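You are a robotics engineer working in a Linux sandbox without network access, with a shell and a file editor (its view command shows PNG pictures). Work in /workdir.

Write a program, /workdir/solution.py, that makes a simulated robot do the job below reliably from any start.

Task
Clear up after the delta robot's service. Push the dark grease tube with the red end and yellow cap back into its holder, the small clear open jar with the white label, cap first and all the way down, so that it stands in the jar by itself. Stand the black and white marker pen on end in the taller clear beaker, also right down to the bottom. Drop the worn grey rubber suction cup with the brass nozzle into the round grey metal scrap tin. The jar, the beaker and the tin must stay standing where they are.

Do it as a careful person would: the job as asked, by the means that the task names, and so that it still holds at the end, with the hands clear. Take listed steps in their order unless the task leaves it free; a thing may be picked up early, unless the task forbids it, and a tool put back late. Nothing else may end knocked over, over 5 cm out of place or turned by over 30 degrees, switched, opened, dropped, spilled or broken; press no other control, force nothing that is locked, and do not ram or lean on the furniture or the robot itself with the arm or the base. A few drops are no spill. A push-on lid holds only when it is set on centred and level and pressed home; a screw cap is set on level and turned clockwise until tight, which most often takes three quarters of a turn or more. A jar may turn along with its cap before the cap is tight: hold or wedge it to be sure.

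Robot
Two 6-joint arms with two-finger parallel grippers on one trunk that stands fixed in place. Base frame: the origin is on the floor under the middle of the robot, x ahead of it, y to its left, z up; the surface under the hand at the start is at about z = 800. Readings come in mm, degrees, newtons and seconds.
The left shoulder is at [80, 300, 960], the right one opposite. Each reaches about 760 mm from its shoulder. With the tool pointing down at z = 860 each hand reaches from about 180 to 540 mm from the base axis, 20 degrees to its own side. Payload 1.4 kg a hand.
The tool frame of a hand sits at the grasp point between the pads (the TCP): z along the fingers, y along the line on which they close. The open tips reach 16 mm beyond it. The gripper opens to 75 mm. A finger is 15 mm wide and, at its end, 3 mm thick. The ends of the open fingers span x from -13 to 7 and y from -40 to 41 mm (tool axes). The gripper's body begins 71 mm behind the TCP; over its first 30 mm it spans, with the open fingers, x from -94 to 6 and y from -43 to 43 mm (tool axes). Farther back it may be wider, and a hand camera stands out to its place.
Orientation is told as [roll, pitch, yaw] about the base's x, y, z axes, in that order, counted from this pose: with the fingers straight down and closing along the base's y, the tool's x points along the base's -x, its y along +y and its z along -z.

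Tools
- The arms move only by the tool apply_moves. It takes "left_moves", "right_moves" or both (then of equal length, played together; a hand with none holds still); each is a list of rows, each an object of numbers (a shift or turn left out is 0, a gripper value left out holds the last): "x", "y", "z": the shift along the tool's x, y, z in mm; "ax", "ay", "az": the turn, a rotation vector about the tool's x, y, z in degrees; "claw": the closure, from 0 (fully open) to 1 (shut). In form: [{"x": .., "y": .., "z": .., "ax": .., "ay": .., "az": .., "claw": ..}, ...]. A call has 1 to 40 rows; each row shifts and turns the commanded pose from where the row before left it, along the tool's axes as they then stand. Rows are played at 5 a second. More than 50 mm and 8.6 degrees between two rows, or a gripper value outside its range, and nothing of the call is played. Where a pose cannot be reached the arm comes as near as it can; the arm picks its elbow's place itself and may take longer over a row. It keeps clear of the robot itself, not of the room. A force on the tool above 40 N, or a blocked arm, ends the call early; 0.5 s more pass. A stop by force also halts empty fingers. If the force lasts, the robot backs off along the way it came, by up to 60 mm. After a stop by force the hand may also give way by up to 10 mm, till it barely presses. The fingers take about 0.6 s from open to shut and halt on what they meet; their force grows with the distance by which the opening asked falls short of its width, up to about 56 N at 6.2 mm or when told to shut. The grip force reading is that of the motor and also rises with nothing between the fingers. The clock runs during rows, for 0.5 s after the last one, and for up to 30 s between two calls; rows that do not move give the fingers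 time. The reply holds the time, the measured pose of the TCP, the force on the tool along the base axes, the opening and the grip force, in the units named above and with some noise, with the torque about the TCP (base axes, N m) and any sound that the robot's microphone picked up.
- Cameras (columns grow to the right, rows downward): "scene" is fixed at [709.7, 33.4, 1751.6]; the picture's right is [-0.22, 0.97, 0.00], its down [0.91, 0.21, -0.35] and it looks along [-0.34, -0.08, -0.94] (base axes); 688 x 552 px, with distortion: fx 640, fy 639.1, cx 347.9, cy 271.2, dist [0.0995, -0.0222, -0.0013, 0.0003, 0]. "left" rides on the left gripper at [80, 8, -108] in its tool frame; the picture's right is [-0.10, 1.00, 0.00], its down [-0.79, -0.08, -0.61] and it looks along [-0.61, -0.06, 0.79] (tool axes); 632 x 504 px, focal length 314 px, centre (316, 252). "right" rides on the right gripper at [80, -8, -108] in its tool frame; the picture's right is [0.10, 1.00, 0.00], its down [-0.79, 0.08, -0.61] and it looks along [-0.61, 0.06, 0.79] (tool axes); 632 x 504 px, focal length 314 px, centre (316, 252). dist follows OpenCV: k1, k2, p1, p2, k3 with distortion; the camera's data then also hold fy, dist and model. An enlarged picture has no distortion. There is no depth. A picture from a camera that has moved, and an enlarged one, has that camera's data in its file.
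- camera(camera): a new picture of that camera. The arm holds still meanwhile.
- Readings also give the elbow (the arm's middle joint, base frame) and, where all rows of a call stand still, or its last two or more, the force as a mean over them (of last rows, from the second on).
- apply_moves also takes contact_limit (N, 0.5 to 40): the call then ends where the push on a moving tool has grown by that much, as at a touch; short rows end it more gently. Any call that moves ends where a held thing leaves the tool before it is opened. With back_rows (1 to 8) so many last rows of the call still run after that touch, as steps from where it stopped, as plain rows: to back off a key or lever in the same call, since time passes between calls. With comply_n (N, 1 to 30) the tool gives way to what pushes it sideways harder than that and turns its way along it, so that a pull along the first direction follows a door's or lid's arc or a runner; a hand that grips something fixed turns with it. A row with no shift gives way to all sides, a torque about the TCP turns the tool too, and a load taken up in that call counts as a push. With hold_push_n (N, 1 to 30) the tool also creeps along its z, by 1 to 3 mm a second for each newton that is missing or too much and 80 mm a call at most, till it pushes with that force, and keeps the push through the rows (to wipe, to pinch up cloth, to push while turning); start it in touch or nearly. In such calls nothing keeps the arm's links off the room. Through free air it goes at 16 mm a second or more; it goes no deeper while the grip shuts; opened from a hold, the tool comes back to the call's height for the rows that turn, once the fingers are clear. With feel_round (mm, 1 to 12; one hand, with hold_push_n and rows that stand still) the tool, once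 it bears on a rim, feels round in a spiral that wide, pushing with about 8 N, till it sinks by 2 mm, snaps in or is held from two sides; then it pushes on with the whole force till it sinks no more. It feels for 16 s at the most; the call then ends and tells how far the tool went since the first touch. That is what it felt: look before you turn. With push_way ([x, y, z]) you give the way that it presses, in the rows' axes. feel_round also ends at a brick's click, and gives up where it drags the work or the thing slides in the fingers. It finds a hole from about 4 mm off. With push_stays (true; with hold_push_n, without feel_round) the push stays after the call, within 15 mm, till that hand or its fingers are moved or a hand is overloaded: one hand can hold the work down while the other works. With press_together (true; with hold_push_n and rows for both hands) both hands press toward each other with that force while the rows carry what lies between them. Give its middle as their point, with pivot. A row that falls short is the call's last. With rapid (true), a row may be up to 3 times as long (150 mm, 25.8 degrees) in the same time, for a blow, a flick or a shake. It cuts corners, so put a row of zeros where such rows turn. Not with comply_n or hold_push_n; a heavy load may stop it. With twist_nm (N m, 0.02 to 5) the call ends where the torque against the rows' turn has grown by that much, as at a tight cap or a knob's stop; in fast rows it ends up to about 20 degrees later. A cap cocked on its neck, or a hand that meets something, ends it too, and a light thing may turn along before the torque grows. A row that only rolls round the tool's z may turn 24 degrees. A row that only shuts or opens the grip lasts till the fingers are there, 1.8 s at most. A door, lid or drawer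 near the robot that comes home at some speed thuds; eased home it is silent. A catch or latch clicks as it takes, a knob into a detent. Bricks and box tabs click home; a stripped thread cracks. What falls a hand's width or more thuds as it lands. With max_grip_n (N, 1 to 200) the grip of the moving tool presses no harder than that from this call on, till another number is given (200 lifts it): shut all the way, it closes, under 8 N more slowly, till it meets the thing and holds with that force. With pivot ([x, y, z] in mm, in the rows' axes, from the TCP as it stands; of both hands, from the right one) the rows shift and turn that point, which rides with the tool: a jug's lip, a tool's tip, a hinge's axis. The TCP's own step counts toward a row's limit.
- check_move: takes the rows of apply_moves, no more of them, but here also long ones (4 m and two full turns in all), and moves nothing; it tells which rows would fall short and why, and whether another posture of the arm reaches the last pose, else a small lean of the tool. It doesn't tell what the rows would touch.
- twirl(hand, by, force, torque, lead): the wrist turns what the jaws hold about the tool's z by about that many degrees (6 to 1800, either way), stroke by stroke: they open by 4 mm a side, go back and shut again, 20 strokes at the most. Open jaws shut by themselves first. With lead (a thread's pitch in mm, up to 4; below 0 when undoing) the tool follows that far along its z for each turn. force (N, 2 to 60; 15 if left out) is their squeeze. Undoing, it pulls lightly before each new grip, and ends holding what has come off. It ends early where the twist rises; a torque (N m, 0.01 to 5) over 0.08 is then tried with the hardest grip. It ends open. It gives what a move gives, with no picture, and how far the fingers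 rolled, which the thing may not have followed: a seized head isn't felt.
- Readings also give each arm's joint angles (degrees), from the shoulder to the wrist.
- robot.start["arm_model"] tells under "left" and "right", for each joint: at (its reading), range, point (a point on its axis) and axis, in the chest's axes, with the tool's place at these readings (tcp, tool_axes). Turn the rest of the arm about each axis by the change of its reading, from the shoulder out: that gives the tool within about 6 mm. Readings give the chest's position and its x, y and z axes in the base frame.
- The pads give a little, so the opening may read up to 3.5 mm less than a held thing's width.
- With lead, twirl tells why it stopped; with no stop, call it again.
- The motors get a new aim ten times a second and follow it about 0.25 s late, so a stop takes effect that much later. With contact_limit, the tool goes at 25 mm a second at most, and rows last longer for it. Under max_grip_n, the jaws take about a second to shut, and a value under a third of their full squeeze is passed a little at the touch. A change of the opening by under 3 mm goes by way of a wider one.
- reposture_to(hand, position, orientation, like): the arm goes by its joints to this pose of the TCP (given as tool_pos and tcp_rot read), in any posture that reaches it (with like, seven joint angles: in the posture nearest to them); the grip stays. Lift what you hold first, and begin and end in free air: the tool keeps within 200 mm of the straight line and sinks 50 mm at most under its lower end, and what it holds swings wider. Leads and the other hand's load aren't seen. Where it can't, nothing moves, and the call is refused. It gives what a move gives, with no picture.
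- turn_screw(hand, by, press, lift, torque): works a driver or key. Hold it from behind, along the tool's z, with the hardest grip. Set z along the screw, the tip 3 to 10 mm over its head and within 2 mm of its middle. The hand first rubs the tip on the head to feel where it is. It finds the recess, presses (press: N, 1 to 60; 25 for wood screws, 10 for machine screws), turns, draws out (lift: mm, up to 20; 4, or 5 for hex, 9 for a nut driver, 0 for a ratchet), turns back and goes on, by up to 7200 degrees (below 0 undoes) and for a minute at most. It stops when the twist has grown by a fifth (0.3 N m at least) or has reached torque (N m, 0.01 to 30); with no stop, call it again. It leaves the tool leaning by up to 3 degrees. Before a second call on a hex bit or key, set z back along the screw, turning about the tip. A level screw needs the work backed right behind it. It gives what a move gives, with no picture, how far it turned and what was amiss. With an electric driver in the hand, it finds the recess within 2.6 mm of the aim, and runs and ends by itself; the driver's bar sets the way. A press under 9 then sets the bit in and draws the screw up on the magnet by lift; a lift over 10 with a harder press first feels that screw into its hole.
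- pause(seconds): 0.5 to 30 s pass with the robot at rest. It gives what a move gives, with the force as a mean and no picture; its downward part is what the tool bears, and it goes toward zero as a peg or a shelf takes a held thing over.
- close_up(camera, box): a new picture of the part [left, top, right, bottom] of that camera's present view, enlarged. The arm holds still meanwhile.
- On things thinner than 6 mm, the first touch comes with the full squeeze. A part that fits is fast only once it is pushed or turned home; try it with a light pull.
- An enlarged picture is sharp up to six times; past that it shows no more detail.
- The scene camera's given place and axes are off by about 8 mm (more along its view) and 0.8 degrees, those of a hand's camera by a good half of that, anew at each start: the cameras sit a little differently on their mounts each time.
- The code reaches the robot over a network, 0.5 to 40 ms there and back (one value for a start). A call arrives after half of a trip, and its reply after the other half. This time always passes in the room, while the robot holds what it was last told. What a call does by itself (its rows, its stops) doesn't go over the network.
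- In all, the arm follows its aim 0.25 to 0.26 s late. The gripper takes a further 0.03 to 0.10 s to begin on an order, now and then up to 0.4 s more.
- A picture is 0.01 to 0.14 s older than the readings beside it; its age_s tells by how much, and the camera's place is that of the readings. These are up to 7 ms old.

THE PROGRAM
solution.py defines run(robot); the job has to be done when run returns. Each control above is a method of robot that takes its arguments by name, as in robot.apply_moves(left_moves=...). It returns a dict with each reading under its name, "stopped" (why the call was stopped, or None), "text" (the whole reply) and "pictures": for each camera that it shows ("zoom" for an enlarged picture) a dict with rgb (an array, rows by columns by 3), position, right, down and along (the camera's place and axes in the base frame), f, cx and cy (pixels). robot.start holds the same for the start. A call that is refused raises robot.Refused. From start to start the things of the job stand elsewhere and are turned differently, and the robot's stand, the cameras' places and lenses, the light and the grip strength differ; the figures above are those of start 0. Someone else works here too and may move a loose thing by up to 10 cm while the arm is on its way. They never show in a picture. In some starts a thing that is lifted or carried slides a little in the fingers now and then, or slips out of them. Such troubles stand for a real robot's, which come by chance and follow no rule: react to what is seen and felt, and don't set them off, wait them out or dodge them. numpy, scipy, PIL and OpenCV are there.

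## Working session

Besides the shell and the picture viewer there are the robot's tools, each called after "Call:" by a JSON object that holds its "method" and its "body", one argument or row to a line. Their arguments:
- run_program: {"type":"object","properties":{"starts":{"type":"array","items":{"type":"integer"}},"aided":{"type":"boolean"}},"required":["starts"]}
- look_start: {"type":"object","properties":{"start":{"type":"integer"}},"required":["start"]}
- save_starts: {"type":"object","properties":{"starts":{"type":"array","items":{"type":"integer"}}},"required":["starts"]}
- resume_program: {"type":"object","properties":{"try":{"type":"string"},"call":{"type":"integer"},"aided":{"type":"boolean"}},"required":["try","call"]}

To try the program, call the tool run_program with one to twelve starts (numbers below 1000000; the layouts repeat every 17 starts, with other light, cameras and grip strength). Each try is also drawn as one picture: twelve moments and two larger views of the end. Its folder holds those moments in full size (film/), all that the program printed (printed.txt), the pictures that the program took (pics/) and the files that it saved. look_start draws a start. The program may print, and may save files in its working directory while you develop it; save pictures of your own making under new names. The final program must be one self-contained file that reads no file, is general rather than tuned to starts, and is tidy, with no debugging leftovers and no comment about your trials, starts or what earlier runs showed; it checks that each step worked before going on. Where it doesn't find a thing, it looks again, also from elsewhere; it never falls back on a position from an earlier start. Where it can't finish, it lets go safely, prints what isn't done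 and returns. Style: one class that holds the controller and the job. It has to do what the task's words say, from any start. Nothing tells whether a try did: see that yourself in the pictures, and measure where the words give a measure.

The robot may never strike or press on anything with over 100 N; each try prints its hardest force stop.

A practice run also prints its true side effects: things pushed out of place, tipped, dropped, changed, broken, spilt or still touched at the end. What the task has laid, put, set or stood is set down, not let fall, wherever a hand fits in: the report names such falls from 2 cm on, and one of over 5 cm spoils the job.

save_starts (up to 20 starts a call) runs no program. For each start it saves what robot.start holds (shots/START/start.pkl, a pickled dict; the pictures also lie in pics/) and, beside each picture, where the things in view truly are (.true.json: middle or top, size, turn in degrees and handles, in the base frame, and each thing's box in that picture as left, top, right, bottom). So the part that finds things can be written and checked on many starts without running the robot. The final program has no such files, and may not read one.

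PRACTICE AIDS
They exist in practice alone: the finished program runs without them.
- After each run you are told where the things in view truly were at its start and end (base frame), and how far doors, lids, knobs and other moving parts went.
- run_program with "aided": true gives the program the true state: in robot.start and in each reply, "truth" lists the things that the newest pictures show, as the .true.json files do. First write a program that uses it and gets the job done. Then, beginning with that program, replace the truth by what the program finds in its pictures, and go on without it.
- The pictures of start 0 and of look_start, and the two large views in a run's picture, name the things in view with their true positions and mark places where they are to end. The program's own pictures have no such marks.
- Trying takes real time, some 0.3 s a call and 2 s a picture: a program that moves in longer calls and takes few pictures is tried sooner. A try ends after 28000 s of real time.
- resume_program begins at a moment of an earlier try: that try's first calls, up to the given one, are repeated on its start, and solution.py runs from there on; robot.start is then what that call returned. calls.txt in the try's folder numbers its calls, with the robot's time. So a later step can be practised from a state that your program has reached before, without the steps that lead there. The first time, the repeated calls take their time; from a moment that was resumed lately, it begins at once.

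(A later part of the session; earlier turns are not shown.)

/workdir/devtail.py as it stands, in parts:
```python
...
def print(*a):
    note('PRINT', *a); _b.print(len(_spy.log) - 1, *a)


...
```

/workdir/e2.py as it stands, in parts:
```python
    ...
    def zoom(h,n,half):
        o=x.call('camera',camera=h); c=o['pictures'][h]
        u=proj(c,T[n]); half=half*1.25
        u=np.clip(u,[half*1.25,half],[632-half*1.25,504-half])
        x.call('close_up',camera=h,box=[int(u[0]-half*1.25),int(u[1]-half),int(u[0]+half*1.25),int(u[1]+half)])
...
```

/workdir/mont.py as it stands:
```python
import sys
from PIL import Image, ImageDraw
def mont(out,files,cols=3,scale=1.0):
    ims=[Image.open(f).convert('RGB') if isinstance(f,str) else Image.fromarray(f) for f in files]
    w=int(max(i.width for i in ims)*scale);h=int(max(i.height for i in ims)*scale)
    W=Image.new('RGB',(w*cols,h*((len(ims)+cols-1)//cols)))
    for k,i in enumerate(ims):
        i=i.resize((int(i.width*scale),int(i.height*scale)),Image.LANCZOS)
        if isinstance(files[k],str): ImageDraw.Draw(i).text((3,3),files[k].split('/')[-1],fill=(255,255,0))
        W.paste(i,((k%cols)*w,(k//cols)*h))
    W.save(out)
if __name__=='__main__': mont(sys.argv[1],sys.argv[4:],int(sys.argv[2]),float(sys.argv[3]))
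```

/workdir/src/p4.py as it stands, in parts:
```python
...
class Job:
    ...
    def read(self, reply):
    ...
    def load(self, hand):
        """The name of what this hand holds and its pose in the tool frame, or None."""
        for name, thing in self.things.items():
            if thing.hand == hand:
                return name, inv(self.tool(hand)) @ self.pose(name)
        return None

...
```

Call:
{"method": "run_program", "body": {
  "starts": [1,2,3,4,5,6],
  "aided": true
}}

```text
start 1: the program ran to its end; ended at 172 s after 137 calls; force stops 0; side effects: none; picture: runs/008_start1/film.png
truly, at the start (base frame, mm): grease tube middle [420.0, 200.0, 875.0], turned -90.0 degrees; nut jar middle [480.0, 70.0, 834.0], turned -90.0 degrees; worn suction cup middle [473.0, -233.0, 823.0], turned 51.0 degrees; scrap tin middle [719.0, -103.0, 830.0], turned -131.0 degrees; marker pen middle [370.0, -70.0, 809.0], turned -90.0 degrees; water beaker middle [569.0, -111.0, 850.0], turned -166.0 degrees; down key middle [538.0, -292.0, 867.0], slid to -0.0 (shut 0.0, open 4.0); up key middle [608.0, -292.0, 867.0], slid to -0.0 (shut 0.0, open 4.0); red reject tray middle [590.0, 350.0, 815.0], turned -93.0 degrees; jog-right key middle [574.0, -428.0, 867.0], slid to -0.0 (shut 0.0, open 4.0); home key middle [538.0, -480.0, 867.0], slid to -0.0 (shut 0.0, open 4.0); sample tile middle [590.0, 185.0, 809.0], turned -89.0 degrees; in key middle [616.0, -385.0, 867.0], slid to -0.0 (shut 0.0, open 4.0); blue tile tray middle [590.0, 185.0, 815.0], turned -88.0 degrees; spray bottle middle [550.0, 510.0, 935.0], turned -10.0 degrees; turn key middle [602.0, -480.0, 867.0], slid to -0.0 (shut 0.0, open 4.0)
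truly, at the end (base frame, mm): grease tube middle [485.0, 68.0, 879.0], turned -30.0 degrees; nut jar middle [480.0, 70.0, 834.0], turned -90.0 degrees; worn suction cup middle [724.0, -114.0, 836.0], turned 151.0 degrees; scrap tin middle [720.0, -103.0, 830.0], turned -131.0 degrees; marker pen middle [574.0, -112.0, 871.0], turned 23.0 degrees; water beaker middle [569.0, -111.0, 850.0], turned -166.0 degrees; down key middle [538.0, -292.0, 867.0], slid to -0.0 (shut 0.0, open 4.0); out key middle [530.0, -385.0, 867.0], slid to -0.0 (shut 0.0, open 4.0); jog-left key middle [574.0, -342.0, 867.0], slid to -0.0 (shut 0.0, open 4.0); spray bottle trigger middle [514.0, 516.0, 1025.0], turned to -0.0 degrees (shut 0.0, open 20.0); home key middle [538.0, -480.0, 867.0], slid to -0.0 (shut 0.0, open 4.0); jog-right key middle [574.0, -428.0, 867.0], slid to -0.0 (shut 0.0, open 4.0); up key middle [608.0, -292.0, 867.0], slid to -0.0 (shut 0.0, open 4.0); spray bottle middle [550.0, 510.0, 935.0], turned -10.0 degrees; red reject tray middle [590.0, 350.0, 815.0], turned -93.0 degrees; sample tile middle [590.0, 185.0, 809.0], turned -89.0 degrees
truly, parts that move: down key slides from 0 (shut) to 4 (open) mm: -0 at the start, -0 to -0 on the way, -0 at the end; up key slides from 0 (shut) to 4 (open) mm: -0 at the start, -0 to -0 on the way, -0 at the end; jog-right key slides from 0 (shut) to 4 (open) mm: -0 at the start, -0 to -0 on the way, -0 at the end; home key slides from 0 (shut) to 4 (open) mm: -0 at the start, -0 to -0 on the way, -0 at the end; in key slides from 0 (shut) to 4 (open) mm: -0 at the start, -0 to -0 on the way, -0 at the end; turn key slides from 0 (shut) to 4 (open) mm: -0 at the start, -0 to -0 on the way, -0 at the end; cycle stop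 key slides from 0 (shut) to 4 (open) mm: -0 at the start, -0 to -0 on the way, -0 at the end; start key slides from 0 (shut) to 4 (open) mm: -0 at the start, -0 to -0 on the way, -0 at the end
calls 138 cpu 33

start 2: the program ran to its end; ended at 174 s after 142 calls; force stops 0; side effects: none; picture: runs/008_start2/film.png
truly, at the start (base frame, mm): grease tube middle [420.0, 200.0, 875.0], turned -90.0 degrees; nut jar middle [480.0, 70.0, 834.0], turned -90.0 degrees; worn suction cup middle [562.0, -187.0, 823.0], turned 107.0 degrees; scrap tin middle [630.0, 42.0, 830.0], turned 1.0 degrees; marker pen middle [370.0, -70.0, 809.0], turned -90.0 degrees; water beaker middle [473.0, -95.0, 850.0], turned 72.0 degrees; down key middle [538.0, -292.0, 867.0], slid to -0.0 (shut 0.0, open 4.0); jog-left key middle [574.0, -342.0, 867.0], slid to -0.0 (shut 0.0, open 4.0); up key middle [608.0, -292.0, 867.0], slid to -0.0 (shut 0.0, open 4.0); red reject tray middle [590.0, 350.0, 815.0], turned -93.0 degrees; home key middle [538.0, -480.0, 867.0], slid to -0.0 (shut 0.0, open 4.0); sample tile middle [590.0, 185.0, 809.0], turned -89.0 degrees; blue tile tray middle [590.0, 185.0, 815.0], turned -88.0 degrees; spray bottle middle [550.0, 510.0, 935.0], turned -10.0 degrees; turn key middle [602.0, -480.0, 867.0], slid to -0.0 (shut 0.0, open 4.0); cycle stop key middle [538.0, -535.0, 867.0], slid to -0.0 (shut 0.0, open 4.0)
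truly, at the end (base frame, mm): grease tube middle [483.0, 66.0, 880.0], turned -30.0 degrees; nut jar middle [480.0, 70.0, 834.0], turned -90.0 degrees; worn suction cup middle [642.0, 48.0, 838.0], turned 53.0 degrees; scrap tin middle [631.0, 42.0, 830.0], turned 1.0 degrees; marker pen middle [476.0, -95.0, 871.0], turned 34.0 degrees; water beaker middle [473.0, -95.0, 850.0], turned 72.0 degrees; down key middle [538.0, -292.0, 867.0], slid to -0.0 (shut 0.0, open 4.0); out key middle [530.0, -385.0, 867.0], slid to -0.0 (shut 0.0, open 4.0); jog-left key middle [574.0, -342.0, 867.0], slid to -0.0 (shut 0.0, open 4.0); spray bottle trigger middle [514.0, 516.0, 1025.0], turned to -0.0 degrees (shut 0.0, open 20.0); home key middle [538.0, -480.0, 867.0], slid to -0.0 (shut 0.0, open 4.0); jog-right key middle [574.0, -428.0, 867.0], slid to -0.0 (shut 0.0, open 4.0); up key middle [608.0, -292.0, 867.0], slid to -0.0 (shut 0.0, open 4.0); spray bottle middle [550.0, 510.0, 935.0], turned -10.0 degrees; red reject tray middle [590.0, 350.0, 815.0], turned -93.0 degrees; sample tile middle [590.0, 185.0, 809.0], turned -89.0 degrees
truly, parts that move: down key slides from 0 (shut) to 4 (open) mm: -0 at the start, -0 to -0 on the way, -0 at the end; jog-left key slides from 0 (shut) to 4 (open) mm: -0 at the start, -0 to -0 on the way, -0 at the end; up key slides from 0 (shut) to 4 (open) mm: -0 at the start, -0 to -0 on the way, -0 at the end; home key slides from 0 (shut) to 4 (open) mm: -0 at the start, -0 to -0 on the way, -0 at the end; turn key slides from 0 (shut) to 4 (open) mm: -0 at the start, -0 to -0 on the way, -0 at the end; cycle stop key slides from 0 (shut) to 4 (open) mm: -0 at the start, -0 to -0 on the way, -0 at the end; start key slides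 from 0 (shut) to 4 (open) mm: -0 at the start, -0 to -0 on the way, -0 at the end; reset key slides from 0 (shut) to 4 (open) mm: -0 at the start, -0 to -0 on the way, -0 at the end
calls 143 cpu 36

start 3: the program ran to its end; ended at 386 s after 245 calls; force stops 0; side effects: none; picture: runs/008_start3/film.png
truly, at the start (base frame, mm): grease tube middle [420.0, 200.0, 875.0], turned -90.0 degrees; nut jar middle [480.0, 70.0, 834.0], turned -90.0 degrees; worn suction cup middle [579.0, -135.0, 823.0], turned -68.0 degrees; scrap tin middle [683.0, -10.0, 830.0], turned -148.0 degrees; marker pen middle [370.0, -70.0, 809.0], turned -90.0 degrees; water beaker middle [476.0, -103.0, 850.0], turned 61.0 degrees; down key middle [538.0, -292.0, 867.0], slid to -0.0 (shut 0.0, open 4.0); out key middle [530.0, -385.0, 867.0], slid to -0.0 (shut 0.0, open 4.0); jog-left key middle [574.0, -342.0, 867.0], slid to -0.0 (shut 0.0, open 4.0); up key middle [608.0, -292.0, 867.0], slid to -0.0 (shut 0.0, open 4.0); red reject tray middle [590.0, 350.0, 815.0], turned -93.0 degrees; jog-right key middle [574.0, -428.0, 867.0], slid to -0.0 (shut 0.0, open 4.0); home key middle [538.0, -480.0, 867.0], slid to -0.0 (shut 0.0, open 4.0); in key middle [616.0, -385.0, 867.0], slid to -0.0 (shut 0.0, open 4.0); sample tile middle [590.0, 185.0, 809.0], turned -89.0 degrees; blue tile tray middle [590.0, 185.0, 815.0], turned -88.0 degrees
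truly, at the end (base frame, mm): grease tube middle [480.0, 71.0, 879.0], turned -28.0 degrees; nut jar middle [480.0, 70.0, 834.0], turned -90.0 degrees; worn suction cup middle [689.0, -11.0, 849.0], turned -91.0 degrees; scrap tin middle [683.0, -10.0, 830.0], turned -148.0 degrees; marker pen middle [480.0, -101.0, 871.0], turned 0.0 degrees; water beaker middle [476.0, -103.0, 850.0], turned 61.0 degrees; down key middle [538.0, -292.0, 867.0], slid to -0.0 (shut 0.0, open 4.0); out key middle [530.0, -385.0, 867.0], slid to -0.0 (shut 0.0, open 4.0); spray bottle trigger middle [514.0, 516.0, 1025.0], turned to -0.0 degrees (shut 0.0, open 20.0); jog-left key middle [574.0, -342.0, 867.0], slid to -0.0 (shut 0.0, open 4.0); home key middle [538.0, -480.0, 867.0], slid to -0.0 (shut 0.0, open 4.0); jog-right key middle [574.0, -428.0, 867.0], slid to -0.0 (shut 0.0, open 4.0); up key middle [608.0, -292.0, 867.0], slid to -0.0 (shut 0.0, open 4.0); spray bottle middle [550.0, 510.0, 935.0], turned -10.0 degrees; red reject tray middle [590.0, 350.0, 815.0], turned -93.0 degrees; sample tile middle [590.0, 185.0, 809.0], turned -89.0 degrees
truly, parts that move: down key slides from 0 (shut) to 4 (open) mm: -0 at the start, -0 to -0 on the way, -0 at the end; out key slides from 0 (shut) to 4 (open) mm: -0 at the start, -0 to -0 on the way, -0 at the end; jog-left key slides from 0 (shut) to 4 (open) mm: -0 at the start, -0 to -0 on the way, -0 at the end; up key slides from 0 (shut) to 4 (open) mm: -0 at the start, -0 to -0 on the way, -0 at the end; jog-right key slides from 0 (shut) to 4 (open) mm: -0 at the start, -0 to -0 on the way, -0 at the end; home key slides from 0 (shut) to 4 (open) mm: -0 at the start, -0 to -0 on the way, -0 at the end; in key slides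 from 0 (shut) to 4 (open) mm: -0 at the start, -0 to -0 on the way, -0 at the end; turn key slides from 0 (shut) to 4 (open) mm: -0 at the start, -0 to -0 on the way, -0 at the end
72 TROUBLE the right arm did not get where it should: stopped in row 10 (right hand): the held thing left the tool; the commanded pose is now the measured one
178 TROUBLE the cup is not to be seen
194 TROUBLE the cup is not to be seen
212 TROUBLE the cup is not to be seen
228 TROUBLE the cup is not to be seen
245 TROUBLE the cup is not to be seen
245 Not done: the cup is not in the tin: the cup is not to be seen.
calls 246 cpu 142

start 4: the program ran to its end; ended at 352 s after 226 calls; force stops 0; side effects: none; picture: runs/008_start4/film.png
truly, at the start (base frame, mm): grease tube middle [420.0, 200.0, 875.0], turned -90.0 degrees; nut jar middle [480.0, 70.0, 834.0], turned -90.0 degrees; worn suction cup middle [526.0, -177.0, 823.0], turned 81.0 degrees; scrap tin middle [641.0, -113.0, 830.0], turned -102.0 degrees; marker pen middle [370.0, -70.0, 809.0], turned -90.0 degrees; water beaker middle [473.0, -85.0, 850.0], turned -157.0 degrees; down key middle [538.0, -292.0, 867.0], slid to -0.0 (shut 0.0, open 4.0); up key middle [608.0, -292.0, 867.0], slid to -0.0 (shut 0.0, open 4.0); red reject tray middle [590.0, 350.0, 815.0], turned -93.0 degrees; home key middle [538.0, -480.0, 867.0], slid to -0.0 (shut 0.0, open 4.0); sample tile middle [590.0, 185.0, 809.0], turned -89.0 degrees; blue tile tray middle [590.0, 185.0, 815.0], turned -88.0 degrees; spray bottle middle [550.0, 510.0, 935.0], turned -10.0 degrees; turn key middle [602.0, -480.0, 867.0], slid to -0.0 (shut 0.0, open 4.0); cycle stop key middle [538.0, -535.0, 867.0], slid to -0.0 (shut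 0.0, open 4.0); spray bottle trigger middle [514.0, 516.0, 1025.0], turned to -0.0 degrees (shut 0.0, open 20.0)
truly, at the end (base frame, mm): grease tube middle [484.0, 66.0, 880.0], turned -29.0 degrees; nut jar middle [480.0, 70.0, 834.0], turned -90.0 degrees; worn suction cup middle [634.0, -97.0, 826.0], turned 68.0 degrees; scrap tin middle [641.0, -113.0, 830.0], turned -102.0 degrees; marker pen middle [483.0, -85.0, 871.0], turned 32.0 degrees; water beaker middle [473.0, -85.0, 850.0], turned -157.0 degrees; down key middle [538.0, -292.0, 867.0], slid to -0.0 (shut 0.0, open 4.0); out key middle [530.0, -385.0, 867.0], slid to -0.0 (shut 0.0, open 4.0); jog-left key middle [574.0, -342.0, 867.0], slid to -0.0 (shut 0.0, open 4.0); spray bottle trigger middle [514.0, 516.0, 1025.0], turned to -0.0 degrees (shut 0.0, open 20.0); home key middle [538.0, -480.0, 867.0], slid to -0.0 (shut 0.0, open 4.0); up key middle [608.0, -292.0, 867.0], slid to -0.0 (shut 0.0, open 4.0); jog-right key middle [574.0, -428.0, 867.0], slid to -0.0 (shut 0.0, open 4.0); spray bottle middle [550.0, 510.0, 935.0], turned -10.0 degrees; red reject tray middle [590.0, 350.0, 815.0], turned -93.0 degrees; in key middle [616.0, -385.0, 867.0], slid to -0.0 (shut 0.0, open 4.0)
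truly, parts that move: down key slides from 0 (shut) to 4 (open) mm: -0 at the start, -0 to -0 on the way, -0 at the end; up key slides from 0 (shut) to 4 (open) mm: -0 at the start, -0 to -0 on the way, -0 at the end; home key slides from 0 (shut) to 4 (open) mm: -0 at the start, -0 to -0 on the way, -0 at the end; turn key slides from 0 (shut) to 4 (open) mm: -0 at the start, -0 to -0 on the way, -0 at the end; cycle stop key slides from 0 (shut) to 4 (open) mm: -0 at the start, -0 to -0 on the way, -0 at the end; spray bottle trigger turns from 0 (shut) to 20 (open) degrees: -0 at the start, -0 to -0 on the way, -0 at the end; start key slides from 0 (shut) to 4 (open) mm: -0 at the start, -0 to -0 on the way, -0 at the end; reset key slides from 0 (shut) to 4 (open) mm: -0 at the start, -0 to -0 on the way, -0 at the end
33 TROUBLE the left arm did not get where it should: stopped in row 8 (left hand): the held thing left the tool; the commanded pose is now the measured one
165 TROUBLE no grasp leads from the cup to the tin
181 TROUBLE the cup is not to be seen
195 TROUBLE the cup is not to be seen
209 TROUBLE the cup is not to be seen
226 TROUBLE the cup is not to be seen
226 Not done: the cup is not in the tin: the cup is not to be seen.
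calls 227 cpu 130

start 5: the program ran to its end; ended at 385 s after 309 calls; force stops 0; side effects: none; picture: runs/008_start5/film.png
truly, at the start (base frame, mm): grease tube middle [420.0, 200.0, 875.0], turned -90.0 degrees; nut jar middle [480.0, 70.0, 834.0], turned -90.0 degrees; worn suction cup middle [568.0, -163.0, 823.0], turned -99.0 degrees; scrap tin middle [728.0, -80.0, 830.0], turned 142.0 degrees; marker pen middle [370.0, -70.0, 809.0], turned -90.0 degrees; water beaker middle [595.0, -22.0, 850.0], turned -52.0 degrees; down key middle [538.0, -292.0, 867.0], slid to -0.0 (shut 0.0, open 4.0); out key middle [530.0, -385.0, 867.0], slid to -0.0 (shut 0.0, open 4.0); jog-left key middle [574.0, -342.0, 867.0], slid to -0.0 (shut 0.0, open 4.0); up key middle [608.0, -292.0, 867.0], slid to -0.0 (shut 0.0, open 4.0); red reject tray middle [590.0, 350.0, 815.0], turned -93.0 degrees; jog-right key middle [574.0, -428.0, 867.0], slid to -0.0 (shut 0.0, open 4.0); home key middle [538.0, -480.0, 867.0], slid to -0.0 (shut 0.0, open 4.0); in key middle [616.0, -385.0, 867.0], slid to -0.0 (shut 0.0, open 4.0); sample tile middle [590.0, 185.0, 809.0], turned -89.0 degrees; blue tile tray middle [590.0, 185.0, 815.0], turned -88.0 degrees
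truly, at the end (base frame, mm): grease tube middle [484.0, 66.0, 880.0], turned -29.0 degrees; nut jar middle [481.0, 69.0, 834.0], turned -90.0 degrees; worn suction cup middle [739.0, -74.0, 838.0], turned -78.0 degrees; scrap tin middle [728.0, -80.0, 830.0], turned 142.0 degrees; marker pen middle [583.0, -24.0, 868.0], turned -147.0 degrees; water beaker middle [595.0, -22.0, 850.0], turned -53.0 degrees; down key middle [538.0, -292.0, 867.0], slid to -0.0 (shut 0.0, open 4.0); out key middle [530.0, -385.0, 867.0], slid to -0.0 (shut 0.0, open 4.0); jog-left key middle [574.0, -342.0, 867.0], slid to -0.0 (shut 0.0, open 4.0); spray bottle trigger middle [514.0, 516.0, 1025.0], turned to -0.0 degrees (shut 0.0, open 20.0); home key middle [538.0, -480.0, 867.0], slid to -0.0 (shut 0.0, open 4.0); up key middle [608.0, -292.0, 867.0], slid to -0.0 (shut 0.0, open 4.0); jog-right key middle [574.0, -428.0, 867.0], slid to -0.0 (shut 0.0, open 4.0); spray bottle middle [550.0, 510.0, 935.0], turned -10.0 degrees; red reject tray middle [590.0, 350.0, 815.0], turned -93.0 degrees; sample tile middle [590.0, 185.0, 809.0], turned -89.0 degrees
truly, parts that move: down key slides from 0 (shut) to 4 (open) mm: -0 at the start, -0 to -0 on the way, -0 at the end; out key slides from 0 (shut) to 4 (open) mm: -0 at the start, -0 to -0 on the way, -0 at the end; jog-left key slides from 0 (shut) to 4 (open) mm: -0 at the start, -0 to -0 on the way, -0 at the end; up key slides from 0 (shut) to 4 (open) mm: -0 at the start, -0 to -0 on the way, -0 at the end; jog-right key slides from 0 (shut) to 4 (open) mm: -0 at the start, -0 to -0 on the way, -0 at the end; home key slides from 0 (shut) to 4 (open) mm: -0 at the start, -0 to -0 on the way, -0 at the end; in key slides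 from 0 (shut) to 4 (open) mm: -0 at the start, -0 to -0 on the way, -0 at the end; turn key slides from 0 (shut) to 4 (open) mm: -0 at the start, -0 to -0 on the way, -0 at the end
72 TROUBLE the right arm did not get where it should: stopped in row 5 (right hand): the held thing left the tool; the commanded pose is now the measured one
196 TROUBLE the cup is not to be seen
224 TROUBLE the cup is not to be seen
254 TROUBLE the cup is not to be seen
281 TROUBLE the cup is not to be seen
309 TROUBLE the cup is not to be seen
309 Not done: the cup is not in the tin: the cup is not to be seen.
calls 310 cpu 136

start 6: the program ran to its end; ended at 127 s after 106 calls; force stops 0; side effects: none; picture: runs/008_start6/film.png
truly, at the start (base frame, mm): grease tube middle [420.0, 200.0, 875.0], turned -90.0 degrees; nut jar middle [480.0, 70.0, 834.0], turned -90.0 degrees; worn suction cup middle [597.0, -211.0, 823.0], turned -100.0 degrees; scrap tin middle [685.0, -67.0, 830.0], turned 9.0 degrees; marker pen middle [370.0, -70.0, 809.0], turned -90.0 degrees; water beaker middle [511.0, -40.0, 850.0], turned 8.0 degrees; down key middle [538.0, -292.0, 867.0], slid to -0.0 (shut 0.0, open 4.0); jog-left key middle [574.0, -342.0, 867.0], slid to -0.0 (shut 0.0, open 4.0); up key middle [608.0, -292.0, 867.0], slid to -0.0 (shut 0.0, open 4.0); red reject tray middle [590.0, 350.0, 815.0], turned -93.0 degrees; jog-right key middle [574.0, -428.0, 867.0], slid to -0.0 (shut 0.0, open 4.0); home key middle [538.0, -480.0, 867.0], slid to -0.0 (shut 0.0, open 4.0); in key middle [616.0, -385.0, 867.0], slid to -0.0 (shut 0.0, open 4.0); sample tile middle [590.0, 185.0, 809.0], turned -89.0 degrees; blue tile tray middle [590.0, 185.0, 815.0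], turned -88.0 degrees; spray bottle middle [550.0, 510.0, 935.0], turned -10.0 degrees
truly, at the end (base frame, mm): grease tube middle [485.0, 67.0, 879.0], turned -30.0 degrees; nut jar middle [480.0, 70.0, 834.0], turned -90.0 degrees; worn suction cup middle [597.0, -211.0, 823.0], turned -100.0 degrees; scrap tin middle [685.0, -67.0, 830.0], turned 9.0 degrees; marker pen middle [511.0, -35.0, 871.0], turned 36.0 degrees; water beaker middle [511.0, -40.0, 850.0], turned 8.0 degrees; down key middle [538.0, -292.0, 867.0], slid to -0.0 (shut 0.0, open 4.0); out key middle [530.0, -385.0, 867.0], slid to -0.0 (shut 0.0, open 4.0); jog-left key middle [574.0, -342.0, 867.0], slid to -0.0 (shut 0.0, open 4.0); spray bottle trigger middle [514.0, 516.0, 1025.0], turned to -0.0 degrees (shut 0.0, open 20.0); home key middle [538.0, -480.0, 867.0], slid to -0.0 (shut 0.0, open 4.0); jog-right key middle [574.0, -428.0, 867.0], slid to -0.0 (shut 0.0, open 4.0); up key middle [608.0, -292.0, 867.0], slid to -0.0 (shut 0.0, open 4.0); spray bottle middle [550.0, 510.0, 935.0], turned -10.0 degrees; red reject tray middle [590.0, 350.0, 815.0], turned -93.0 degrees; sample tile middle [590.0, 185.0, 809.0], turned -89.0 degrees
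truly, parts that move: down key slides from 0 (shut) to 4 (open) mm: -0 at the start, -0 to -0 on the way, -0 at the end; jog-left key slides from 0 (shut) to 4 (open) mm: -0 at the start, -0 to -0 on the way, -0 at the end; up key slides from 0 (shut) to 4 (open) mm: -0 at the start, -0 to -0 on the way, -0 at the end; jog-right key slides from 0 (shut) to 4 (open) mm: -0 at the start, -0 to -0 on the way, -0 at the end; home key slides from 0 (shut) to 4 (open) mm: -0 at the start, -0 to -0 on the way, -0 at the end; in key slides from 0 (shut) to 4 (open) mm: -0 at the start, -0 to -0 on the way, -0 at the end; turn key slides from 0 (shut) to 4 (open) mm: -0 at the start, -0 to -0 on the way, -0 at the end; cycle stop key slides from 0 (shut) to 4 (open) mm: -0 at the start, -0 to -0 on the way, -0 at the end
101 TROUBLE no grasp leads from the cup to the tin
102 TROUBLE no grasp leads from the cup to the tin
103 TROUBLE no grasp leads from the cup to the tin
104 TROUBLE no grasp leads from the cup to the tin
105 TROUBLE no grasp leads from the cup to the tin
106 TROUBLE no grasp leads from the cup to the tin
106 Not done: the cup is not in the tin: no grasp leads from the cup to the tin.
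calls 107 cpu 29
```

```bash
cd /workdir; for s in 1 2 3 4 5; do echo == $s; grep -n "GRASP\|RELEASE\|INSIDE\|PRINT\|gated\|moved" runs/008_start$s/notes.txt | cut -c1-170 | head -16; done
python3 - <<'E'
import pickle,glob
from mont import mont
fs=[]
for s in (1,2,3,4,5):
    L=open(f'runs/008_start{s}/notes.txt').read().split('\n')
    i=[k for k,l in enumerate(L) if l.startswith('RELEASE cup')][0]
    n=[int(l.split()[0][1:]) for l in L[i:] if 'close_up' in l][0]
    print(s,n,[l for l in L[i:] if 'cands' in l][0], sorted(glob.glob(f'runs/008_start{s}/pics/*zoom.png'))[-2:])
    log=pickle.load(open(f'runs/008_start{s}/log.pkl','rb'))
    print([t for t in log[n][2]['truth'] if 'cup' in t['name'] or 'chip' in t['name']])
    fs.append(f'runs/008_start{s}/pics/{n+1:03d}_zoom.png')
mont('tmp/a.png',fs,3,.65)
E
```

```text
== 1
39:GRASP tube {'cost': 11.4, 'hand': 'left', 'heading': 269.8, 'pitch': 40.0, 'hold': 105.0, 'gap': 45.0} [  0.3 -30.    0.    0. ] 0.0s
116:RELEASE tube err [1.4 4.6 3.1] tilt 1/5 truth [481.0, 70.0, 880.0] holder err [-0.1  4.9  0. ] tilt 0/0
124:INSIDE tube True err [ 1.9  6.7 -7.7] tilt 2/2
131:GRASP pen {'cost': 13.5, 'hand': 'right', 'heading': 270.0, 'pitch': -10.0, 'hold': 18.0, 'gap': 50.0} [ 0.9 20.   0.   0. ] 0.3s
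206:RELEASE pen err [ 2.3  6.2 -0.4] tilt 180/92 truth [571.0, -113.0, 872.0] holder err [ 2.1  3.7 -0.3] tilt 0/0
214:INSIDE pen True err [ 2.2  4.6 -1.6] tilt 180/90
220:GRASP cup {'cost': 17.1, 'hand': 'right', 'heading': 330.0, 'pitch': 40.0, 'hold': 24.0, 'gap': 72.0} [ 22.5  30.  -30.   46. ] 1.9s
286:     check right moved cup 0.45/0.69 cup+ 0.59/0.64 err [-2.3 -1.1 -0.9] tilt 26/28
302:RELEASE cup err [-2.2 -1.9 -1. ] tilt 30/32 truth [725.0, -96.0, 881.0] holder err [4.6 4.7 0. ] tilt 0/0
310:INSIDE cup True err [ 4.4  5.3 -0.5] tilt 105/99
== 2
39:GRASP tube {'cost': 11.3, 'hand': 'left', 'heading': 270.2, 'pitch': 40.0, 'hold': 105.0, 'gap': 45.0} [  0.3 -30.    0.    0. ] 0.0s
120:RELEASE tube err [-2.   6.5  2.9] tilt 1/4 truth [483.0, 65.0, 880.0] holder err [-2.4  5.3 -0. ] tilt 0/0
128:INSIDE tube True err [  4.1   3.2 -17.8] tilt 4/5
135:GRASP pen {'cost': 13.5, 'hand': 'right', 'heading': 270.2, 'pitch': -10.0, 'hold': 18.0, 'gap': 50.0} [ 1. 30.  0.  0.] 0.3s
212:RELEASE pen err [-1.8  5.2  2. ] tilt 179/90 truth [476.0, -96.0, 876.0] holder err [-1.1  3.1 -0.1] tilt 0/0
224:INSIDE pen True err [ 4.1  8.  -2.4] tilt 169/90
230:GRASP cup {'cost': 28.4, 'hand': 'right', 'heading': 75.0, 'pitch': 20.0, 'hold': 24.0, 'gap': 72.0} [ 18.6  20.  -40.   46. ] 0.5s
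309:RELEASE cup err [-6.   5.6  0.2] tilt 40/39 truth [634.0, 43.0, 885.0] holder err [-1.2  6.4 -0. ] tilt 1/0
317:INSIDE cup True err [-17.    2.9  -3.2] tilt 159/0
== 3
39:GRASP tube {'cost': 11.4, 'hand': 'left', 'heading': 270.0, 'pitch': 40.0, 'hold': 105.0, 'gap': 45.0} [  0.3 -30.    0.    0. ] 0.0s
71:     check left moved tube 0.19/0.80 tube+ 0.51/0.84 err [ 4.7 12.6 12.2] tilt 1/1
75:     check left moved tube 0.50/0.91 tube+ 0.60/0.93 err [5.6 2.4 3.7] tilt 5/1
117:RELEASE tube err [11.7 -0.3 -1. ] tilt 0/5 truth [474.0, 74.0, 884.0] holder err [ 5.1  3.1 -0.1] tilt 0/0
125:INSIDE tube True err [5.1 2.7 0.6] tilt 1/0
132:GRASP pen {'cost': 13.5, 'hand': 'right', 'heading': 270.3, 'pitch': -10.0, 'hold': 18.0, 'gap': 50.0} [ 1.1 30.   0.   0. ] 0.3s
165:PRINT TROUBLE the right arm did not get where it should: stopped in row 10 (right hand): the held thing left the tool; the commanded pose is now the measured one
178:GRASP pen {'cost': 13.4, 'hand': 'right', 'heading': 277.5, 'pitch': -10.0, 'hold': 18.0, 'gap': 50.0} [ 1.1 30.   0.   0. ] 0.3s
253:RELEASE pen err [ 5.1  0.3 -2.5] tilt 180/91 truth [478.0, -102.0, 872.0] holder err [ 6.4  0.5 -0. ] tilt 0/0
265:INSIDE pen True err [7.5 1.2 0.8] tilt 179/90
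271:GRASP cup {'cost': 27.9, 'hand': 'right', 'heading': 30.0, 'pitch': 20.0, 'hold': 24.0, 'gap': 72.0} [ 19.1   0.  -50.   46. ] 0.6s
324:     check right moved tin 0.64/0.71 tin+ 0.78/0.70 err [ 9.9 -0.4  0.4] tilt 1/0
351:RELEASE cup err [ 7.9 -0.6  0.6] tilt 50/49 truth [684.0, -7.0, 885.0] holder err [8.5 1.1 0.2] tilt 1/0
363:INSIDE cup False err [ 2.9  3.4 36.6] tilt 50/41
418:PRINT TROUBLE the cup is not to be seen
468:PRINT TROUBLE the cup is not to be seen
== 4
39:GRASP tube {'cost': 11.5, 'hand': 'left', 'heading': 269.4, 'pitch': 40.0, 'hold': 105.0, 'gap': 45.0} [  0.4 -30.    0.    0. ] 0.0s
74:PRINT TROUBLE the left arm did not get where it should: stopped in row 8 (left hand): the held thing left the tool; the commanded pose is now the measured one
88:GRASP tube {'cost': 11.4, 'hand': 'left', 'heading': 272.3, 'pitch': 40.0, 'hold': 105.0, 'gap': 45.0} [  0.4 -30.    0.    0. ] 0.1s
160:RELEASE tube err [ 9.7 -3.1  2.3] tilt 1/4 truth [481.0, 67.0, 880.0] holder err [ 7.  -3.3 -0. ] tilt 0/0
168:INSIDE tube True err [10.  -3.5 -9.3] tilt 3/3
175:GRASP pen {'cost': 13.4, 'hand': 'right', 'heading': 269.5, 'pitch': -10.0, 'hold': 18.0, 'gap': 50.0} [ 1. 30.  0.  0.] 0.3s
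251:RELEASE pen err [ 2.1 -3.6  0.7] tilt 179/91 truth [481.0, -85.0, 872.0] holder err [ 6.9 -5.1 -0.3] tilt 0/0
259:INSIDE pen True err [ 4.8 -3.   3.6] tilt 180/90
265:GRASP cup {'cost': 28.4, 'hand': 'right', 'heading': 30.0, 'pitch': 10.0, 'hold': 24.0, 'gap': 72.0} [ 18.4  20.  -40.   46. ] 1.1s
341:RELEASE cup err [ 6.4 -7.8 -0.2] tilt 60/59 truth [643.0, -110.0, 884.0] holder err [ 8.9 -5.4  0.2] tilt 1/0
353:INSIDE cup False err [ 15.4 -20.8  57.8] tilt 60/97
393:PRINT TROUBLE no grasp leads from the cup to the tin
444:PRINT TROUBLE the cup is not to be seen
490:PRINT TROUBLE the cup is not to be seen
536:PRINT TROUBLE the cup is not to be seen
588:PRINT TROUBLE the cup is not to be seen
== 5
41:GRASP tube {'cost': 11.3, 'hand': 'left', 'heading': 269.5, 'pitch': 40.0, 'hold': 105.0, 'gap': 45.0} [  0.2 -30.    0.    0. ] 0.1s
118:RELEASE tube err [-4.8  1.1  4.1] tilt 1/5 truth [484.0, 66.0, 880.0] holder err [-5.9  0.9  0. ] tilt 0/0
126:INSIDE tube True err [-1.5 -2.4  3.3] tilt 2/5
133:GRASP pen {'cost': 13.5, 'hand': 'right', 'heading': 270.3, 'pitch': -10.0, 'hold': 18.0, 'gap': 50.0} [ 1. 30.  0.  0.] 0.3s
163:PRINT TROUBLE the right arm did not get where it should: stopped in row 5 (right hand): the held thing left the tool; the commanded pose is now the measured one
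176:GRASP pen {'cost': 13.5, 'hand': 'right', 'heading': 270.2, 'pitch': -10.0, 'hold': 18.0, 'gap': 50.0} [ 1. 30.  0.  0.] 0.3s
243:     check right moved pen 0.63/0.51 pen+ 0.74/0.54 err [-3.2 -6.1 -0.3] tilt 177/93
256:RELEASE pen err [-1.7 -7.2 -0.3] tilt 180/95 truth [598.0, -15.0, 875.0] holder err [-1.5 -2.4 -0.3] tilt 0/0
264:INSIDE pen True err [-1.6 -1.1  4.2] tilt 156/107
270:GRASP cup {'cost': 16.7, 'hand': 'right', 'heading': 0.0, 'pitch': 40.0, 'hold': 24.0, 'gap': 72.0} [ 17.6  10.  -30.   46. ] 1.6s
355:RELEASE cup err [-3.4 -4.4  0.5] tilt 30/28 truth [731.0, -78.0, 883.0] holder err [ 0.5 -2.9  0.1] tilt 0/0
367:INSIDE cup False err [-11.4  -8.4  45.5] tilt 30/0
440:PRINT TROUBLE the cup is not to be seen
514:PRINT TROUBLE the cup is not to be seen
592:PRINT TROUBLE the cup is not to be seen
664:PRINT TROUBLE the cup is not to be seen
1 137      cands cup [(0.55, 728, -108, 835)] ['runs/008_start1/pics/104_zoom.png', 'runs/008_start1/pics/155_zoom.png']
[{'name': 'worn suction cup', 'centre': [724.0, -114.0, 836.0], 'size': [52.0, 52.0, 46.0], 'yaw': 151.0, 'tilt': 99, 'foot_top_z': [796.0, 876.0]}]
2 142      cands cup [(0.45, 625, 50, 834), (0.43, 627, 56, 862), (0.41, 634, 54, 828)] ['runs/008_start2/pics/114_zoom.png', 'runs/008_start2/pics/161_zoom.png']
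[{'name': 'worn suction cup', 'centre': [642.0, 48.0, 838.0], 'size': [52.0, 52.0, 46.0], 'yaw': 53.0, 'tilt': 0, 'foot_top_z': [815.0, 861.0]}]
3 158      cands cup [(0.41, 704, -5, 850), (0.36, 699, -13, 843)] ['runs/008_start3/pics/267_zoom.png', 'runs/008_start3/pics/270_zoom.png']
[{'name': 'worn suction cup', 'centre': [689.0, -11.0, 849.0], 'size': [52.0, 52.0, 46.0], 'yaw': -91.0, 'tilt': 41, 'foot_top_z': [811.0, 887.0]}]
4 151      cands cup [(0.43, 637, -101, 835), (0.36, 664, -110, 781)] ['runs/008_start4/pics/247_zoom.png', 'runs/008_start4/pics/250_zoom.png']
[{'name': 'worn suction cup', 'centre': [634.0, -97.0, 826.0], 'size': [52.0, 52.0, 46.0], 'yaw': 68.0, 'tilt': 97, 'foot_top_z': [792.0, 860.0]}]
5 167      cands cup [(0.79, 737, -74, 846), (0.75, 734, -80, 819), (0.74, 743, -75, 825), (0.73, 731, -74, 818)] ['runs/008_start5/pics/334_zoom.png', 'runs/008_start5/pics/335_zoom.png']
[{'name': 'worn suction cup', 'centre': [739.0, -74.0, 838.0], 'size': [52.0, 52.0, 46.0], 'yaw': -78.0, 'tilt': 0, 'foot_top_z': [815.0, 861.0]}]Traceback (most recent call last):
  File "<stdin>", line 12, in <module>
  File "/workdir/mont.py", line 4, in mont
    ims=[Image.open(f).convert('RGB') if isinstance(f,str) else Image.fromarray(f) for f in files]
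         ~~~~~~~~~~^^^
    fp = builtins.open(filename, "rb")
FileNotFoundError: [Errno 2] No such file or directory: 'runs/008_start1/pics/138_zoom.png'
```

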